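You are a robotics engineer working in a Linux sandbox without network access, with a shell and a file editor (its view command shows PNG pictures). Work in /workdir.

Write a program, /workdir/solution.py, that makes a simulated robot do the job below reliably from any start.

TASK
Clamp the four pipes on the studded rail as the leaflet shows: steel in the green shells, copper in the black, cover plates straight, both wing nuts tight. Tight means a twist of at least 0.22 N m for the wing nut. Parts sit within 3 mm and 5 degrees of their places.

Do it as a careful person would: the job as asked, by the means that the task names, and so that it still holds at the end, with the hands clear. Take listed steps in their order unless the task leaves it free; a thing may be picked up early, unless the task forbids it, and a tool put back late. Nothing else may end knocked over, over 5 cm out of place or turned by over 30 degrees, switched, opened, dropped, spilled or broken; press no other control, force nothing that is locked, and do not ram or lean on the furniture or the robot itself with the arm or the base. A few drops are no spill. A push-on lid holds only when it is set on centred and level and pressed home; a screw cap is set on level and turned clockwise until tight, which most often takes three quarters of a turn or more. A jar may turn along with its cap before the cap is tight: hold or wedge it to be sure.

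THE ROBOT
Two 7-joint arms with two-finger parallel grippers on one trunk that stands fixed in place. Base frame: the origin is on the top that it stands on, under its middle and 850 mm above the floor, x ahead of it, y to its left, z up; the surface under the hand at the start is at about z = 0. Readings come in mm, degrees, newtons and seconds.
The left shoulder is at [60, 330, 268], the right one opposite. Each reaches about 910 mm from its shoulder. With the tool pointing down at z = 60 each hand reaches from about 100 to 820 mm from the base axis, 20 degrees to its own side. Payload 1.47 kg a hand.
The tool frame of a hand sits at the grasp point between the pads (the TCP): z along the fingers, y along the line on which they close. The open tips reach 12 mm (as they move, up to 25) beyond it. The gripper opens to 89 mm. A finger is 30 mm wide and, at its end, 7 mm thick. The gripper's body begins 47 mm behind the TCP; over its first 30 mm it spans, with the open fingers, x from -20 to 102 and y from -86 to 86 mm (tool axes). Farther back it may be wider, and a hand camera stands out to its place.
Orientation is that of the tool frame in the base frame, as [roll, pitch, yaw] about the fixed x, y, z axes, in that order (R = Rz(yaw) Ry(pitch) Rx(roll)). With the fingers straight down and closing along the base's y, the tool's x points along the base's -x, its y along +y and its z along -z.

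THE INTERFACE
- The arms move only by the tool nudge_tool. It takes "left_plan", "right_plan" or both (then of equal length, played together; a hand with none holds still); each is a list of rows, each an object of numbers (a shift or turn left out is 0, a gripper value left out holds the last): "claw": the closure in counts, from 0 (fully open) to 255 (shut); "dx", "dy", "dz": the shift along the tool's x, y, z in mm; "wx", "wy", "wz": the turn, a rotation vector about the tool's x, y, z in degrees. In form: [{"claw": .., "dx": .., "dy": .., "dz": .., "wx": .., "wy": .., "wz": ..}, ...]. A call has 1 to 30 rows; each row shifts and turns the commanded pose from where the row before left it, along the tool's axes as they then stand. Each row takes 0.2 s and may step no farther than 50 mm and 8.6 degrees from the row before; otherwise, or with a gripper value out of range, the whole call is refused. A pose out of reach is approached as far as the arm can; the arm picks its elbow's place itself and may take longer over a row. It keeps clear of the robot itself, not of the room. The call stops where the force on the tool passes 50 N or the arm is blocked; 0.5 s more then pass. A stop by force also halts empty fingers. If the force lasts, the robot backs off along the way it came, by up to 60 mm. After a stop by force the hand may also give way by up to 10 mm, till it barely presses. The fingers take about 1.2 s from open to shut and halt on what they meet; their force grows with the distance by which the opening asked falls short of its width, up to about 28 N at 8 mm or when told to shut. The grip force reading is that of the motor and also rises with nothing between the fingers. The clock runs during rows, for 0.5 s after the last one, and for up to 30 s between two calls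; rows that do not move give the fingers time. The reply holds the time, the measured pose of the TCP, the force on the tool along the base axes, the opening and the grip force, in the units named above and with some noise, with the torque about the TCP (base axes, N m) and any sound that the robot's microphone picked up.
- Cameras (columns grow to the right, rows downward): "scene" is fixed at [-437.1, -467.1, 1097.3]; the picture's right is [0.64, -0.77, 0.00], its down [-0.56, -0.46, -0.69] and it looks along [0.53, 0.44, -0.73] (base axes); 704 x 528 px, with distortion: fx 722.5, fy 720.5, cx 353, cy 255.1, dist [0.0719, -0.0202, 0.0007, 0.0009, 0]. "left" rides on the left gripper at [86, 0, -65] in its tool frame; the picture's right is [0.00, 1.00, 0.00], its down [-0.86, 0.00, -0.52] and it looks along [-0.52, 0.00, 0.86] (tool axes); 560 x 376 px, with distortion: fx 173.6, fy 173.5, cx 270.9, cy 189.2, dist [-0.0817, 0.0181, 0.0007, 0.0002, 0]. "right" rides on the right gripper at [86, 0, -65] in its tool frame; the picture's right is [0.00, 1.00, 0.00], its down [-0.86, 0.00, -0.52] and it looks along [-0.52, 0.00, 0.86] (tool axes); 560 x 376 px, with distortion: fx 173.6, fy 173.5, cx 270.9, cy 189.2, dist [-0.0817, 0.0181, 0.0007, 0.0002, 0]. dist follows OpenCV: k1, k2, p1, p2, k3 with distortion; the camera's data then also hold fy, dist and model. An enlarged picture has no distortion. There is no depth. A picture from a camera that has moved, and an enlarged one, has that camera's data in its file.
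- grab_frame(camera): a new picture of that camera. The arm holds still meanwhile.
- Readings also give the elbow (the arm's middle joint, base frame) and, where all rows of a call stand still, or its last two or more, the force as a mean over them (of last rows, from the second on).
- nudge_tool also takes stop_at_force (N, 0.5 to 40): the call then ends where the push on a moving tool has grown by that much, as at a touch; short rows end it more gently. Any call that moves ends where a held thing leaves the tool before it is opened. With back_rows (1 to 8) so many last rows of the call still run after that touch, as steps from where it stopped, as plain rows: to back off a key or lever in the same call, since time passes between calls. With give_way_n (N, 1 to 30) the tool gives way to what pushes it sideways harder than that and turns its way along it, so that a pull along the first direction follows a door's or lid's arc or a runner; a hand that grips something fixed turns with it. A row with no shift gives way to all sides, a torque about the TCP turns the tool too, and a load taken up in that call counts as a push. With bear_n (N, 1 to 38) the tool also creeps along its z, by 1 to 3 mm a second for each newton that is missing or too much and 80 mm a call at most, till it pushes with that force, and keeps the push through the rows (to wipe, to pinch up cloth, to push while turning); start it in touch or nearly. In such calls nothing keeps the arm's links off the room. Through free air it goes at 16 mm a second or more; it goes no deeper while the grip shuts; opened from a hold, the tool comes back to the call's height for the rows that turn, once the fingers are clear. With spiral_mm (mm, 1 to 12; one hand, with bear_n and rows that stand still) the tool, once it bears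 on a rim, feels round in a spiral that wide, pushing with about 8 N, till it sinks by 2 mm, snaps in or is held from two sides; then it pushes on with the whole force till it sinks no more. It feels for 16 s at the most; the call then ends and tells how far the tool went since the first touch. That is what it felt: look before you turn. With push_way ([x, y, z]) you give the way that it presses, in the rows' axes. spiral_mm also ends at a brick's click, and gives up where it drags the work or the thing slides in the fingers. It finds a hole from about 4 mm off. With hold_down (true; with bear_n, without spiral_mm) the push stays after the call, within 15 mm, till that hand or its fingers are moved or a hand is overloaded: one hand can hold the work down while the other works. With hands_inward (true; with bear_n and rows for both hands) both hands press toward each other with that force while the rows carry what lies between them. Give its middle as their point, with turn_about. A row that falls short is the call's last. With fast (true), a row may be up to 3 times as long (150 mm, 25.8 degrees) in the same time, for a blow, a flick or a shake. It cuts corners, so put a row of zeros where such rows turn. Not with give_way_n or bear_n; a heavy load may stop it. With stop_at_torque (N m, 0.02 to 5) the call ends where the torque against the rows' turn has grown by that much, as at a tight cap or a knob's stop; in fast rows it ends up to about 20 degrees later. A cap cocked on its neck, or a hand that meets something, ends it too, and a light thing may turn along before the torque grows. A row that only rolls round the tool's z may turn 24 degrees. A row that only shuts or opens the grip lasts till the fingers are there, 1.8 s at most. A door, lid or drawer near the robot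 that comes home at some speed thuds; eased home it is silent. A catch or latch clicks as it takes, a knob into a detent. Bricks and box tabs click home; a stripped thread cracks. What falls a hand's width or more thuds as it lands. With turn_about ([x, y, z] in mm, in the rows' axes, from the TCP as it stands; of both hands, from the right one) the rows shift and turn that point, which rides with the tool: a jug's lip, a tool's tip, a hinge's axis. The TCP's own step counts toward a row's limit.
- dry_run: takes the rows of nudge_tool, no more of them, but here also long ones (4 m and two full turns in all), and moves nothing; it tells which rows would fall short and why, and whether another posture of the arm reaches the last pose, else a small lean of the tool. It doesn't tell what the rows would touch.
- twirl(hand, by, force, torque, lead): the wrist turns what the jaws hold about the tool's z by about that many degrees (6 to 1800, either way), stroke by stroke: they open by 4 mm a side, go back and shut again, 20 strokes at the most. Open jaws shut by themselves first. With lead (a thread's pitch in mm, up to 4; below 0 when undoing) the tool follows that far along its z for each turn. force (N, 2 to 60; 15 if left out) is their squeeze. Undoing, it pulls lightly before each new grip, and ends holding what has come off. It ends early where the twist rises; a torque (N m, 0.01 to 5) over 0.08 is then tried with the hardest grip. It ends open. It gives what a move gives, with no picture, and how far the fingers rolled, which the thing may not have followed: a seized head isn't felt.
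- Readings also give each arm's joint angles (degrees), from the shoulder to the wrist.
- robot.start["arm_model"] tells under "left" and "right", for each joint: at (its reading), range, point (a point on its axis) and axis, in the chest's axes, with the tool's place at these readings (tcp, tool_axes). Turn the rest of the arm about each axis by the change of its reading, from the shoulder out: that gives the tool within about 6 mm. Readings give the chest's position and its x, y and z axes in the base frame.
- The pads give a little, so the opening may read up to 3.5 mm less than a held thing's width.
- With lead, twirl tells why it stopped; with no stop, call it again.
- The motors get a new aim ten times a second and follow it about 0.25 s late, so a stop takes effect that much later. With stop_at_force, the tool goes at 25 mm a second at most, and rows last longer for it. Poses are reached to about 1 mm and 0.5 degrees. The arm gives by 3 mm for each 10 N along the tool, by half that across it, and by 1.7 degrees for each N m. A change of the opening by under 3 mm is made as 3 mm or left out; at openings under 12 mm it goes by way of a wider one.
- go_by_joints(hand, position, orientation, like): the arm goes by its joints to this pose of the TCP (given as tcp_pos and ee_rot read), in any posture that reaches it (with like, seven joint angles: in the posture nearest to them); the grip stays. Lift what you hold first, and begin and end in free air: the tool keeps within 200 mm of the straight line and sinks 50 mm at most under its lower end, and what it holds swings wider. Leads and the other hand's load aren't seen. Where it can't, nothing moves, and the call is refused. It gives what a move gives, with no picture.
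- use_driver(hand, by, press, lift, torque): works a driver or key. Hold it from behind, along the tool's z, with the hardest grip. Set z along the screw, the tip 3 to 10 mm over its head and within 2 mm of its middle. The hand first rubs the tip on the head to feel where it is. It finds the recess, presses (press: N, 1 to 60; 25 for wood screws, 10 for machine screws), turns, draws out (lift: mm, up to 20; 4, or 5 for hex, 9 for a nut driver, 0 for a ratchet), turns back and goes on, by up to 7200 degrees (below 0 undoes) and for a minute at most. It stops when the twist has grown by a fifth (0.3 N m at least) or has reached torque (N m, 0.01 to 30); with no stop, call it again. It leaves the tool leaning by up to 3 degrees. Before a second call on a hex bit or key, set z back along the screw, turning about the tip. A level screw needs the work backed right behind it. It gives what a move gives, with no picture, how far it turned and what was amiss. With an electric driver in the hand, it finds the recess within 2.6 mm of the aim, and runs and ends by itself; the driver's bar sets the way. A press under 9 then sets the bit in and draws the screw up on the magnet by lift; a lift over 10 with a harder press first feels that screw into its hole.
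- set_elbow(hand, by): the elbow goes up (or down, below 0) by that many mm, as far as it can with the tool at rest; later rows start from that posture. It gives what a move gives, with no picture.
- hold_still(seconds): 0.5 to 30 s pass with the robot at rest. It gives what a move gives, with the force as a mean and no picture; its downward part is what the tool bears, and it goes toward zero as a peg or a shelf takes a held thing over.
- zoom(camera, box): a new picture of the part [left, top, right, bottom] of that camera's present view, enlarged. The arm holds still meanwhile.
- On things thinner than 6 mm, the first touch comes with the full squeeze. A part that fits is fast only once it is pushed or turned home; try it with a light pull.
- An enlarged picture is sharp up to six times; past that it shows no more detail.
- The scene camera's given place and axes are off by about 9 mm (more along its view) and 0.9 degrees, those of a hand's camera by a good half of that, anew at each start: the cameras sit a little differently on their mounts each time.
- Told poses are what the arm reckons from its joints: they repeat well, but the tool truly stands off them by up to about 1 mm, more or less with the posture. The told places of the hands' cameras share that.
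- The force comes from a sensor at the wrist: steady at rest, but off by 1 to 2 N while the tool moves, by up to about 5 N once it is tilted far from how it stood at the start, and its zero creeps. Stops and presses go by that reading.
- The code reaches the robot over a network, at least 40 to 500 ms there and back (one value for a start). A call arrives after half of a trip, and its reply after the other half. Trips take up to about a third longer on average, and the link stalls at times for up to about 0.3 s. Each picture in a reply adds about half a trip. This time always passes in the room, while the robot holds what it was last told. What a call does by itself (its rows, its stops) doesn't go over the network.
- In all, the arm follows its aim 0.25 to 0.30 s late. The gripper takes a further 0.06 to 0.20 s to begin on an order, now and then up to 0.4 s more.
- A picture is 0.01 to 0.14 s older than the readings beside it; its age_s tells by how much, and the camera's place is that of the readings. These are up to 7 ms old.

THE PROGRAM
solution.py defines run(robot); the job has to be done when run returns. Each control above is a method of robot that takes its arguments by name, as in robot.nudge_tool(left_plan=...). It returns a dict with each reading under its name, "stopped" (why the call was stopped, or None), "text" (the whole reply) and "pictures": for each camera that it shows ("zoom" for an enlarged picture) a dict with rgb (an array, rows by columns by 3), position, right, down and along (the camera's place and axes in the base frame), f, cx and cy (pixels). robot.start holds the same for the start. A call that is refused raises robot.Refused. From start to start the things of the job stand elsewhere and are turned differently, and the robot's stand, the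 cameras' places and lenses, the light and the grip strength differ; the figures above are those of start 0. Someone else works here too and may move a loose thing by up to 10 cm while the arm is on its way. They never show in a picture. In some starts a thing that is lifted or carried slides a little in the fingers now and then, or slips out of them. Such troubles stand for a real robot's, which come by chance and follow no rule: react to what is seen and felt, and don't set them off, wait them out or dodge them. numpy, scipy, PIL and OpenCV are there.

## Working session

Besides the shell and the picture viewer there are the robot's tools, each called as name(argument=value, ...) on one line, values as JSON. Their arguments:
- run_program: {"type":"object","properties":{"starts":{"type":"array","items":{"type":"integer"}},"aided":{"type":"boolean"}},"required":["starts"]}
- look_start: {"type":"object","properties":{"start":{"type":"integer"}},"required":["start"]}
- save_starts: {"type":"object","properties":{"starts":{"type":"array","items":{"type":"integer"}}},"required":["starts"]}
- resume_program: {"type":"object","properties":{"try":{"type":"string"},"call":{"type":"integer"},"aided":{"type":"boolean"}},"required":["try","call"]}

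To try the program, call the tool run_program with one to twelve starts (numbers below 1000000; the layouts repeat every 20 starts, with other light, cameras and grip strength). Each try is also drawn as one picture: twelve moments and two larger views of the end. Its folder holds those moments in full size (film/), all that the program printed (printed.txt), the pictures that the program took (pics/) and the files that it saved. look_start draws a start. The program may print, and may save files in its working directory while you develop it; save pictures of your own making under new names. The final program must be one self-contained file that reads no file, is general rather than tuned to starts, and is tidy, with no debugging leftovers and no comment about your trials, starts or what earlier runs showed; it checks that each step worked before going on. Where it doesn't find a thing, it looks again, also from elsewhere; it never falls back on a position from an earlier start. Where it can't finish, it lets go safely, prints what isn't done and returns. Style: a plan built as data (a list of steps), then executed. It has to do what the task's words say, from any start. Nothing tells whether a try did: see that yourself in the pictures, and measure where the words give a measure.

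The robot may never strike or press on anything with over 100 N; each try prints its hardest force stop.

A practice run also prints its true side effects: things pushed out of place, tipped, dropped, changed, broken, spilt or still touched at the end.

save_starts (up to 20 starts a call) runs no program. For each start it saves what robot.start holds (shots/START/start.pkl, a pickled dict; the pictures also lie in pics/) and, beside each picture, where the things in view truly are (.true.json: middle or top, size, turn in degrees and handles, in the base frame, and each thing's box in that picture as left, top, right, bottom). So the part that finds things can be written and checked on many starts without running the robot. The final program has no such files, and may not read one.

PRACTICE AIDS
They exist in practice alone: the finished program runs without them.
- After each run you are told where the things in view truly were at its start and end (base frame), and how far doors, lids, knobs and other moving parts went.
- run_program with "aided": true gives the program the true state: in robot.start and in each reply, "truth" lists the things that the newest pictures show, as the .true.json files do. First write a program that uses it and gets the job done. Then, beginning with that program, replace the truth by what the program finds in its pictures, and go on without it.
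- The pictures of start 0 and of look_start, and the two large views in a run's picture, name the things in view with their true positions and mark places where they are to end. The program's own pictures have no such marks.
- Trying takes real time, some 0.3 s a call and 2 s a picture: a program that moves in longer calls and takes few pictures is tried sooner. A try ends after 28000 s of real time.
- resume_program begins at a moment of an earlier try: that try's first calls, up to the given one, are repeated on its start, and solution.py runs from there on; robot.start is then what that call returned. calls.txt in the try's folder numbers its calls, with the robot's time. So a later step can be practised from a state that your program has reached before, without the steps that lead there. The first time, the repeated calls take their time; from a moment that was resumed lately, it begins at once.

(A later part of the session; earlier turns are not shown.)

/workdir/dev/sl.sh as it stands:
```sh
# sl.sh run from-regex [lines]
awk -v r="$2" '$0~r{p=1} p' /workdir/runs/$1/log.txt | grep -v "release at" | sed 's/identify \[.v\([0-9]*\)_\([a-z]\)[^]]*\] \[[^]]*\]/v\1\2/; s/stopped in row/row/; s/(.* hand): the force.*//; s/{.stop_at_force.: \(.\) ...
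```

```bash
cd /workdir && grep -hE "identify.*examine-.-(copper|steel)" runs/03[2-7]*/log.txt | sed 's/.*examine-.-\([a-z]*\).* q \([-0-9.]*\) .*err \[\([^]]*\)\].*/\1 \2 \3/' | awk '{e=sqrt($3*$3+$4*$4); printf "%s:%s%s ", substr($1,1,1),$2,(e>6?"(bad)":"")}' | tr ' ' '\n' | sort | tr '\n' ' '; echo; bash dev/sl.sh 037_start131 "Done: wing nut tight on the left" 75 | cut -c1-140
```

```text
c:0.00(bad) c:0.01(bad) c:0.04(bad) c:0.23 c:0.23 c:0.24 c:0.25 c:0.25 c:0.25 c:0.25 c:0.26 c:0.26 c:0.26 c:0.26 c:0.26 c:0.26 c:0.27 c:0.27 c:0.27 c:0.27 c:0.28 c:0.28 c:0.28 c:0.28 c:0.28 c:0.28 c:0.28 c:0.29 c:0.29 c:0.29 c:0.29 c:0.30 c:0.30 c:0.31 c:0.32 c:0.32 c:0.33 c:0.33 c:0.33 c:0.34 c:0.34 c:0.34 c:0.34 c:0.36 c:0.37 c:0.38 c:0.39 c:0.40 c:0.40 c:0.42 c:0.43 c:0.44 c:0.50 c:0.69 s:0.09(bad) s:0.16(bad) s:0.24 s:0.26 s:0.26 s:0.27 s:0.27 s:0.27 s:0.27 s:0.28 s:0.28 s:0.28 s:0.28 s:0.28 s:0.28 s:0.28 s:0.28 s:0.28 s:0.29 s:0.29 s:0.29 s:0.29 s:0.30 s:0.30 s:0.30 s:0.30 s:0.30 s:0.30 s:0.31 s:0.31 s:0.31 s:0.31 s:0.31 s:0.32 s:0.33 s:0.34 s:0.34 s:0.35 s:0.35 s:0.35 s:0.36 s:0.37 s:0.38 s:0.39 s:0.41 s:0.42 s:0.57 s:0.60 
## 881 call 530 Done: wing nut tight on the left stud
 rake 530 wing nut [74.8 -206.6 19 ] left by [-59 -105 -0.] tool z [0.25 0.34 -0.91] y [-0.48 -0.77 -0.42] end [73.1 -186.9 22.7] [0.25 0.34
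 v121r -> [72.7 -207.6 19 ] yaw -173.5 up [0 0.87 -0.5 ] q 0.74 err [-0.4 -0.8 -0 ] (yaw -174.0 tilt 119)
 move 537 f6 [-7.2 -12.7 0.8] turn 0 gap 0 F [0.8 0.5 0 ] 1.7s row 6 
 v122r -> [70.4 -214 20 ] yaw 172.0 up [0 1 0.] q 0.61 err [-0.6 -0.2 0 ] (yaw 172.0 tilt 90)
 raked to [70.4 -214 20 ]
 take 541 wing nut [70.4 -214 20 ] left stage w 10.5 o 26 at [8 3.1 -5.2] lean 0 -> 0 goal [33.8 -384.7 20 ] tip 90
 v123r -> [70.5 -214.2 20 ] yaw 172.7 up [0 1 0.] q 0.77 err [-0.6 -0.4 0 ] (yaw 172.0 tilt 90)
 gap 10.1 force [0.6 0.6 0.1] [-0.4 0 -0.1 0 0.2 0 ]
 in hand 124 [0 -3.4 0.1] [-0.5 0.1 -0.6] gap 10.1 err [-0.5 -0.3 -0 ] (yaw 172.0 tilt 90)
 in hand 125 [0.1 -2.2 0.2] [-0.3 0.2 0.7] gap 10.1 err [0.1 0.1 -0 ] (yaw -46.0 tilt 90)
 v126r -> [33.6 -384.6 20 ] yaw -45.2 up [0 1 0.] q 0.79 err [-0.4 0.2 0 ] (yaw -45.0 tilt 90)
 take 556 wing nut [33.6 -384.6 20 ] left stage w 40.8 o 57 at [0 -7.3 4.5] lean 0 -> 64 goal [33.1 -309.7 24.9] tip 26
 v127r -> [33.7 -384.5 20 ] yaw -45.1 up [0 1 0.] q 0.75 err [-0.3 0.3 0 ] (yaw -45.0 tilt 90)
 gap 40.3 force [0.8 0.8 0.2] [-0.6 0 0.3 0 -0.2 0 ]
 in hand 128 [-0 1.4 -0 ] [0.1 0.1 -0.6] gap 40.3 err [-0.4 0.4 -0 ] (yaw -45.0 tilt 90)
 in hand 129 [-0.1 1.6 0.1] [-0.3 0.1 -0.5] gap 40.3 err [0.1 -0.1 0.3] (yaw 75.0 tilt 26)
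 v130r -> [31.3 -310.7 22.5] yaw 73.2 up [0 0 1.] q 0.73 err [-0.8 0.1 -0.5] (yaw 73.0 tilt 0)
 take 574 wing nut [31.3 -310.7 22.5] left FINAL w 3.8 o 20 at [0 0 0.8] lean 0 -> 0 goal [-0.1 -62.5 196.3] tip 0
 v131r -> [31.5 -310.9 22.5] yaw 73.6 up [0 0 1.] q 0.77 err [-0.6 -0.1 -0.5] (yaw 73.0 tilt 0)
 gap 3.9 force [0.8 0.4 0.6] [0 0 -0.7 0 -0.1 0 ]
 in hand 132 [0 2 -0.] [-0 0 -0.4] gap 3.9 err [-0.6 -0.1 -0.6] (yaw 74.0 tilt 0)
 in hand 133 [0 -2.3 -0.1] [0.4 0.1 0.1] gap 3.9 err [0.1 -0.4 2.9] (yaw -90.0 tilt 0)
 move 587 {'bear_n': 4} [-0.2 0.2 -2.9] turn -0 gap 4 F [0.1 1.4 5.6] 3.2s 
 move 590 {'bear_n': 4} [-0.8 0.4 -4.3] turn 0 gap 4 F [-2.3 0 3.7] 3.4s 
 move 593 {'bear_n': 4} [0.3 0 -3 ] turn -0 gap 4 F [0.8 0.1 4 ] 3.3s 
 move 596 {'bear_n': 4} [0.3 -0.2 -0.9] turn -0 gap 4 F [0.2 0.8 3.4] 3.2s 
 move 599 {'bear_n': 4} [-0.4 -0.8 -1.1] turn -0 gap 4 F [0.8 -0.5 3.5] 3.2s 
 move 602 {'bear_n': 4} [0.2 0 -0.6] turn 0 gap 4 F [0.1 1.7 5.7] 3.2s 
 move 605 {'bear_n': 4} [-0.1 0.3 -3.4] turn 0 gap 4 F [2.1 -1.5 3 ] 3.2s 
 move 608 {'bear_n': 4} [0.6 -0.2 -1.5] turn 0 gap 4 F [0.8 0.8 3.4] 3.2s 
 move 611 {'bear_n': 4} [0.2 -0.4 -0.5] turn 0 gap 4 F [1.1 -0.6 3.6] 3.2s 
 move 614 {'bear_n': 4} [0.4 -0.8 -0.7] turn -0 gap 4 F [0.8 1.2 3.3] 3.2s 
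 move 617 {'bear_n': 4} [0.3 -0.6 -0.1] turn 0 gap 4 F [0.7 0.5 3.6] 3.2s 
 move 620 {'bear_n': 4} [0.1 -0.5 -0.1] turn 0 gap 4 F [0.7 0.7 3.5] 3.2s 
 move 623 {'bear_n': 4} [0.3 -0.6 -0.3] turn 0 gap 4 F [0.4 0.9 3.4] 3.4s 
 move 626 {'bear_n': 4} [0.5 -0.3 -1.1] turn 0 gap 4 F [1 1 3.5] 3.2s 
 move 629 {'bear_n': 4} [0 -0.3 -1 ] turn -0 gap 4 F [0.6 0.5 3.5] 3.2s 
 move 632 {'bear_n': 4} [0.4 -0.1 -2.4] turn -0 gap 4 F [1 0.5 3.5] 3.2s 
 move 635 {'bear_n': 4} [0 0.8 -3.4] turn -0 gap 4 F [0 2.2 5.4] 3.2s 
 move 638 {'bear_n': 4} [-0.4 0 -4.5] turn 0 gap 4 F [-0.1 1.5 5.4] 3.3s 
 move 641 {'bear_n': 4} [0.3 -0.2 -2.5] turn 0 gap 4 F [0.6 1.5 3 ] 3.2s 
## 1075 call 642 wing nut tight on the right stud: the thread did not take
 in hand 134 [-0 1.6 -0.1] [1 0 0.4] gap 3.9 err [0.6 1.3 1.6] (yaw 74.0 tilt 6)
 move 647 f3 [0.2 0.3 -10.6] turn 0 gap 4 F [0.8 0.6 1.1] 2.1s row 6 
 v135r -> [31.3 -313.2 22.5] yaw 73.2 up [0 0 1.] q 0.73 err [0.2 -0.4 -0.5] (yaw 73.0 tilt 0)
 rail ['v136_viewrail-l', 'v137_viewrail-l', 'v138_viewrail-l', 'v139_viewrail-l'] [235.7 149.4 -0.3] 0.1 q 0.39
 rail ['v136_viewrail-l', 'v137_viewrail-l', 'v138_viewrail-l', 'v139_viewrail-l'] [235.7 149.4 -0.3] 0.1 q 0.37
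 take 659 wing nut [31.3 -313.2 22.5] left FINAL w 3.8 o 20 at [0 0 0.8] lean 0 -> 0 goal [0.5 -62.9 196.3] tip 0
 v140r -> [31.3 -312.5 22.5] yaw 73.1 up [-0 -0 1.] q 0.76 err [0.3 0.3 -0.5] (yaw 73.0 tilt 0)
 gap 3.9 force [0.4 0.9 0.6] [0.1 0 0.2 0 -0 0 ]
 in hand 141 [0 2.1 -0.2] [-0 0.1 -0.2] gap 3.9 err [0.3 0.3 -0.6] (yaw 73.0 tilt 0)
 in hand 142 [0.1 1.7 -0.2] [-0.3 0.1 0 ] gap 3.9 err [-0.4 0.1 -0.2] (yaw 0.0 tilt 0)
 move 671 {'bear_n': 4} [-0.2 0.9 -6.6] turn 0 gap 4 F [1.2 -0.5 4.6] 3.2s 
 move 672 {'bear_n': 5} [-0.2 -0.3 -0.7] turn -180 gap 4 F [0.4 0.8 3.9] 5.4s 
 move 673 {'bear_n': 3} [-0.1 -0.1 0 ] turn 0 gap 4 F [-1.4 4.6 -1.1] 1.7s 
 move 678 {'stop_at_torque': 0.13} [1.2 0.1 -0.6] turn -180 gap 4 F [3.4 1.5 0.3] 3.6s 
 move 683 {'stop_at_torque': 0.13} [0.1 -0.1 -0.6] turn -180 gap 4 F [-1.7 -1.5 0.4] 4.0s 
 move 688 {'stop_at_torque': 0.13} [0.4 0 -0.6] turn 180 gap 4 F [0.6 0.7 0.6] 3.6s 
 move 693 {'stop_at_torque': 0.13} [0.4 -0.1 -0.7] turn -180 gap 4 F [0.7 0.2 0 ] 3.7s 
 move 698 {'stop_at_torque': 0.13} [-0.3 0 -0.6] turn -180 gap 4 F [-2.5 -0.7 0.7] 3.8s 
 move 703 {'stop_at_torque': 0.13} [-0.6 -0.3 -0.5] turn -180 gap 4 F [-2.2 -1.9 0.3] 3.6s 
 move 708 {'stop_at_torque': 0.13} [1.4 -0.2 -0.7] turn -179 gap 4 F [3.8 2.3 0.6] 3.6s 
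 move 713 {'stop_at_torque': 0.13} [0 -0.1 -0.5] turn -180 gap 4 F [1.2 0.7 0.1] 3.6s 
 move 718 {'stop_at_torque': 0.13} [-0.6 0 -0.5] turn -180 gap 4 F [0.6 0 0.2] 3.6s 
 move 723 {'stop_at_torque': 0.13} [0 0.1 -0.6] turn -180 gap 4 F [0.8 -0.5 0.3] 3.6s 
 move 728 {'stop_at_torque': 0.13} [0.1 0 -0.3] turn 180 gap 4 F [0.4 0 0.1] 3.6s 
 move 733 {} [0 0 0.] turn 5 gap 4 F [0.7 0.7 0.1] 1.4s 
 move 734 {} [0 0 0.] turn 5 gap 4 F [0.3 0.7 0.1] 1.4s 
 move 735 {} [0 0 0.] turn 5 gap 4 F [0.4 0.7 0.5] 1.5s 
 move 736 {} [-0.1 0 0 ] turn 5 gap 4 F [0.1 0.4 0.4] 1.4s 
 move 737 {} [0 0 0.] turn 5 gap 4 F [0.1 0.4 1 ] 1.4s 
 move 738 {} [0 0 0.] turn 5 gap 4 F [0.7 -0.8 0.5] 1.4s 
 move 739 {} [0 0 0.] turn 5 gap 4 F [0.2 0.4 0.8] 1.4s 
 move 740 {} [0 0 0.] turn 5 gap 4 F [0.3 0.2 0.2] 1.4s 
```

```bash
cd /workdir && wc -l src/*.py dev/hook.py && cat dev/mk.sh && cat src/a_head.py src/b_arm.py
```

```text
    95 src/a_head.py
   122 src/b_arm.py
   273 src/c_shapes.py
   290 src/d_hand.py
   161 src/e1_view.py
   152 src/e2_fit.py
   173 src/e3_find.py
   154 src/e4_setup.py
   267 src/f_choose.py
   251 src/g_handle.py
   112 src/h_job.py
    77 dev/hook.py
  2127 total
#!/bin/bash
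cd /workdir; cat src/*.py "$@" > solution.py
"""Clamps four pipes on the studded rail, in the order of the leaflet.

The hand cameras find every part by fitting its shape to the picture. Each grip and
each path is checked against a model of the bench before the arm moves, and each
placed part is measured before the next one is fetched. The job itself is PLAN, at
the end of the file. Lengths are in mm, angles in degrees, poses 4 x 4 matrices.
"""
import contextlib
import heapq
import itertools
from dataclasses import dataclass, field

import cv2
import numpy as np
from scipy.spatial.transform import Rotation


class Trouble(Exception):
    """A step did not go as it should."""


class Misfit(Trouble):
    """A part does not go on where the rail was last found."""


class Impasse(Trouble):
    """No part is known that could be taken for a step."""


class Refusal(Trouble):
    """The robot declined a call, and nothing moved."""


# ---------------------------------------------------------------- poses

def shift(x=0.0, y=0.0, z=0.0):
    pose = np.eye(4)
    pose[:3, 3] = x, y, z
    return pose


def twist(six):
    """The pose given by a shift and a rotation vector."""
    pose = shift(*six[:3])
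    pose[:3, :3] = cv2.Rodrigues(np.radians(np.array(six[3:], float)))[0]
    return pose


def turn(x=0.0, y=0.0, z=0.0):
    return twist([0, 0, 0, x, y, z])


def untwist(pose):
    return np.r_[pose[:3, 3], Rotation.from_matrix(pose[:3, :3]).as_rotvec(degrees=True)]


def inverse(pose):
    back = np.eye(4)
    back[:3, :3] = pose[:3, :3].T
    back[:3, 3] = -pose[:3, 3] @ pose[:3, :3]
    return back


def apply(pose, points):
    """Points carried by a pose, or by each of a stack of poses."""
    moved = np.asarray(points, float) @ np.swapaxes(pose[..., :3, :3], -1, -2)
    return moved + (pose[..., None, :3, 3] if pose.ndim > 2 else pose[:3, 3])


def apart(a, b):
    """The distance and the angle between two poses."""
    six = untwist(inverse(a) @ b)
    return np.linalg.norm(six[:3]), np.linalg.norm(six[3:])


def angle(a, b):
    return np.degrees(np.arccos(np.clip(np.dot(unit(a), unit(b)), -1, 1)))


def unit(vectors):
    vectors = np.asarray(vectors, float)
    return vectors / (np.linalg.norm(vectors, axis=-1, keepdims=True) + 1e-12)


def aligning(a, b):
    """The smallest turn that takes direction a to direction b."""
    return turn(*unit(np.cross(a, b)) * angle(a, b))


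UP = np.array([0.0, 0.0, 1.0])
DOWN = turn(y=180)      # the tool pointing down, its camera toward -x
CAMERA = shift(86, 0, -65) @ turn(y=-31.24) @ turn(z=90)      # the hand camera in the tool's frame, as built
HOVER, LIFT = 65.0, 45.0        # how far the tool stands off before it takes a part, and how far it lifts it


# ---------------------------------------------------------------- room and robot as solids

def box(low, high, frame=np.eye(4)):
    """A solid as its middle's pose and its half sizes."""
    low, high = np.array(low, float), np.array(high, float)
    return frame @ shift(*(low + high) / 2), np.abs(high - low) / 2


def moved(frame, boxes):
    return [(frame @ pose, half) for pose, half in boxes]


def distance_to_boxes(points, boxes):
    """Each point's distance from the nearest box, below 0 inside one."""
    flat = points.reshape(-1, 3).astype(np.float32)
    nearest = np.full(len(flat), 1e3, np.float32)
    for pose, half in boxes:
        back = inverse(pose).astype(np.float32)
        over = np.abs(back[:3, :3] @ flat.T + back[:3, 3:]) - half.astype(np.float32)[:, None]
        outside = np.sqrt((np.maximum(over, 0) ** 2).sum(0))
        nearest = np.minimum(nearest, outside + np.minimum(over.max(0), 0))
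    return nearest.reshape(points.shape[:-1])


def distance_between_balls(a, a_radius, b, b_radius):
    """The least gap between two sets of balls, for each of a stack of postures."""
    square = (a ** 2).sum(-1)[..., :, None] + (b ** 2).sum(-1)[..., None, :] - 2 * a @ np.swapaxes(b, -1, -2)
    return (np.sqrt(np.maximum(square, 0)) - a_radius[:, None] - b_radius).min((-1, -2))


def finger_reach(gap):
    """How far the finger tips stand beyond the tool point at this opening."""
    return np.sqrt(55.0 ** 2 - (gap / 2 - 9) ** 2) - 30.0


def gripper_balls(gap):
    """The gripper as balls (x, y, z, radius) in the tool frame; all but the fingers have a margin."""
    y, z = gap / 2, finger_reach(gap)
    side = [(x, y + 3.3, z - back, 3.4) for x in np.linspace(-12.6, 12.6, 5) for back in (3.4, 10, 18, 27, 36)]
    side += [(x, y + out, z, 0) for x in (-15.5, 15.5) for out in (0, 6.6)]
    side += [(0, y + 7.5, z - 14, 6.5), (0, y + 9, z - 25, 7), (0, y + 12, z - 35, 9),
             (9, y + 11, z - 46, 12), (-9, y + 11, z - 46, 12), (0, y + 19, z - 52, 13),
             (0, y + 26, z - 63, 19.5), (0, y / 2 + 37, z / 2 - 77, 19),
             (0, 14, -69, 23), (0, 30, -69, 23), (0, 22, -92, 32), (0, 12, -118, 40)]
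    side += [(84, 6, -78, 14), (96, 6, -79, 15), (91, 6, -89, 14), (-44, 7, -89, 18), (-44, 7, -108, 18), (0, 42, -162, 14)]
    middle = [(0, 0, -69, 23), (0, 0, -150, 45), (70, 0, -95, 12), (55, 0, -106, 12), (40, 0, -117, 12)]
    return np.array(side + [(x, -y, z, r) for x, y, z, r in side] + middle)


# The right arm, stretched upward, as (link, x, y, z, radius) from its shoulder; the left is its mirror image.
ARM_BALLS = np.array([
    (0, 0, 0, -240, 48), (0, 0, 0, -200, 48), (0, 0, 0, -160, 48), (0, 0, 0, -120, 48), (1, 0, 0, -70, 50),
    (1, 0, 0, 0, 54), (1, 0, 40, 0, 50), (2, 0, 90, 0, 50), (2, 0, 95, 60, 48), (2, 0, 55, 120, 48),
    (2, 0, 0, 170, 48), (3, 0, 0, 240, 50), (3, 52, -20, 293, 50), (4, 52, -85, 293, 46), (4, 15, -85, 340, 44),
    (4, -25, -20, 385, 48), (4, -25, 0, 440, 44), (5, -25, 0, 490, 42), (5, -25, -35, 550, 42),
    (5, -25, -72, 600, 40), (5, -25, -72, 635, 40), (6, -25, -10, 635, 42), (6, -101, 0, 605, 42),
    (6, -101, 0, 650, 42), (6, -101, 0, 700, 42)], float)
MAST_BALLS = np.array([(-10 - 0.33 * h, 0, 120 + h, 32 + 0.02 * h) for h in range(0, 560, 35)]
                      + [(-140, y, 790, 90) for y in (-50, 50)] + [(0, 0, 35, 58)], float)
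ROBOT_FEET = [box((-110, -32, 92), (75, 32, 120)),
              *[box((-r, -r, 0), (r, r, top), shift(x, y) @ turn(z=yaw))
                for x, y, r, top in ((0, 0, 42, 90), (60, 330, 47, 12), (60, -330, 47, 12)) for yaw in (0, 30, 60)]]


class Chain:
    """An arm's kinematics, for many postures at once."""

    def __init__(self, model, chest, mirrored):
        self.limits = np.array(model['range']) - [(0, 0), (0, 0), (0, 0), (-30, 2), (0, 0), (0, 0), (-6, 6)]
        self.points, self.axes = apply(chest, model['point']), unit(model['axis']) @ chest[:3, :3].T
        tool = shift(*model['tcp'])
        tool[:3, :3] = Rotation.from_matrix(np.transpose(model['tool_axes'])).as_matrix()
        upright = self.links(-np.array([model['at']]))[0]
        self.points = np.array([apply(link, point) for link, point in zip(upright, self.points)])
        self.axes = np.array([link[:3, :3] @ axis for link, axis in zip(upright, self.axes)])
        self.tool_at_zero = upright[7] @ chest @ tool
        self.ball_link, self.ball_radius = ARM_BALLS[:, 0].astype(int), ARM_BALLS[:, 4]
        self.ball_centre = self.points[0] + ARM_BALLS[:, 1:4] * (1, -1 if mirrored else 1, 1)

    def links(self, joints):
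        poses = np.tile(np.eye(4), (len(joints), 8, 1, 1))
        for i, (axis, point) in enumerate(zip(self.axes, self.points)):
            cross, angles = np.cross(np.eye(3), axis), np.radians(joints[:, i])[:, None, None]
            step = poses[:, i + 1]
            step[:, :3, :3] += np.sin(angles) * cross + (1 - np.cos(angles)) * (cross @ cross)
            step[:, :3, 3] = point - step[:, :3, :3] @ point
            poses[:, i + 1] = poses[:, i] @ step
        return poses

    def tool(self, joints):
        return self.links(np.array([joints], float))[0, 7] @ self.tool_at_zero

    def balls(self, joints):
        """The arm's ball centres and the tool's poses."""
        links = self.links(joints)
        own = links[:, self.ball_link]
        return (own[..., :3, :3] @ self.ball_centre[..., None])[..., 0] + own[..., :3, 3], links[:, 7] @ self.tool_at_zero

    def solve(self, goal, seeds, rounds=30):
        """From each seed, the nearby posture that puts the tool at the goal, and whether there is one."""
        joints = np.array(seeds, float)
        for _ in range(rounds):
            links = self.links(joints)
            tool = links[:, 7] @ self.tool_at_zero
            spin = Rotation.from_matrix(goal[:3, :3] @ np.swapaxes(tool[:, :3, :3], 1, 2)).as_rotvec()
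            error = np.c_[(goal[:3, 3] - tool[:, :3, 3]) / 300, spin]
            size = np.linalg.norm(error, axis=1)
            if size.max() < 1e-4:
                break
            axes = (links[:, :7, :3, :3] @ self.axes[..., None])[..., 0]
            points = (links[:, :7, :3, :3] @ self.points[..., None])[..., 0] + links[:, :7, :3, 3]
            slopes = np.concatenate([np.cross(axes, tool[:, None, :3, 3] - points) / 300, axes], 2)
            damped = np.swapaxes(slopes, 1, 2) @ slopes + (1e-5 + 0.05 * size ** 2)[:, None, None] * np.eye(6)
            joints += np.degrees(slopes @ np.linalg.solve(damped, error[..., None]))[..., 0]
        middle = self.limits.mean(1)
        return (joints - middle + 180) % 360 - 180 + middle, size < 1e-3

    def slack(self, joints):
        """How far the joint nearest to its end is from it."""
        return np.minimum(joints - self.limits[:, 0], self.limits[:, 1] - joints).min(-1)
```

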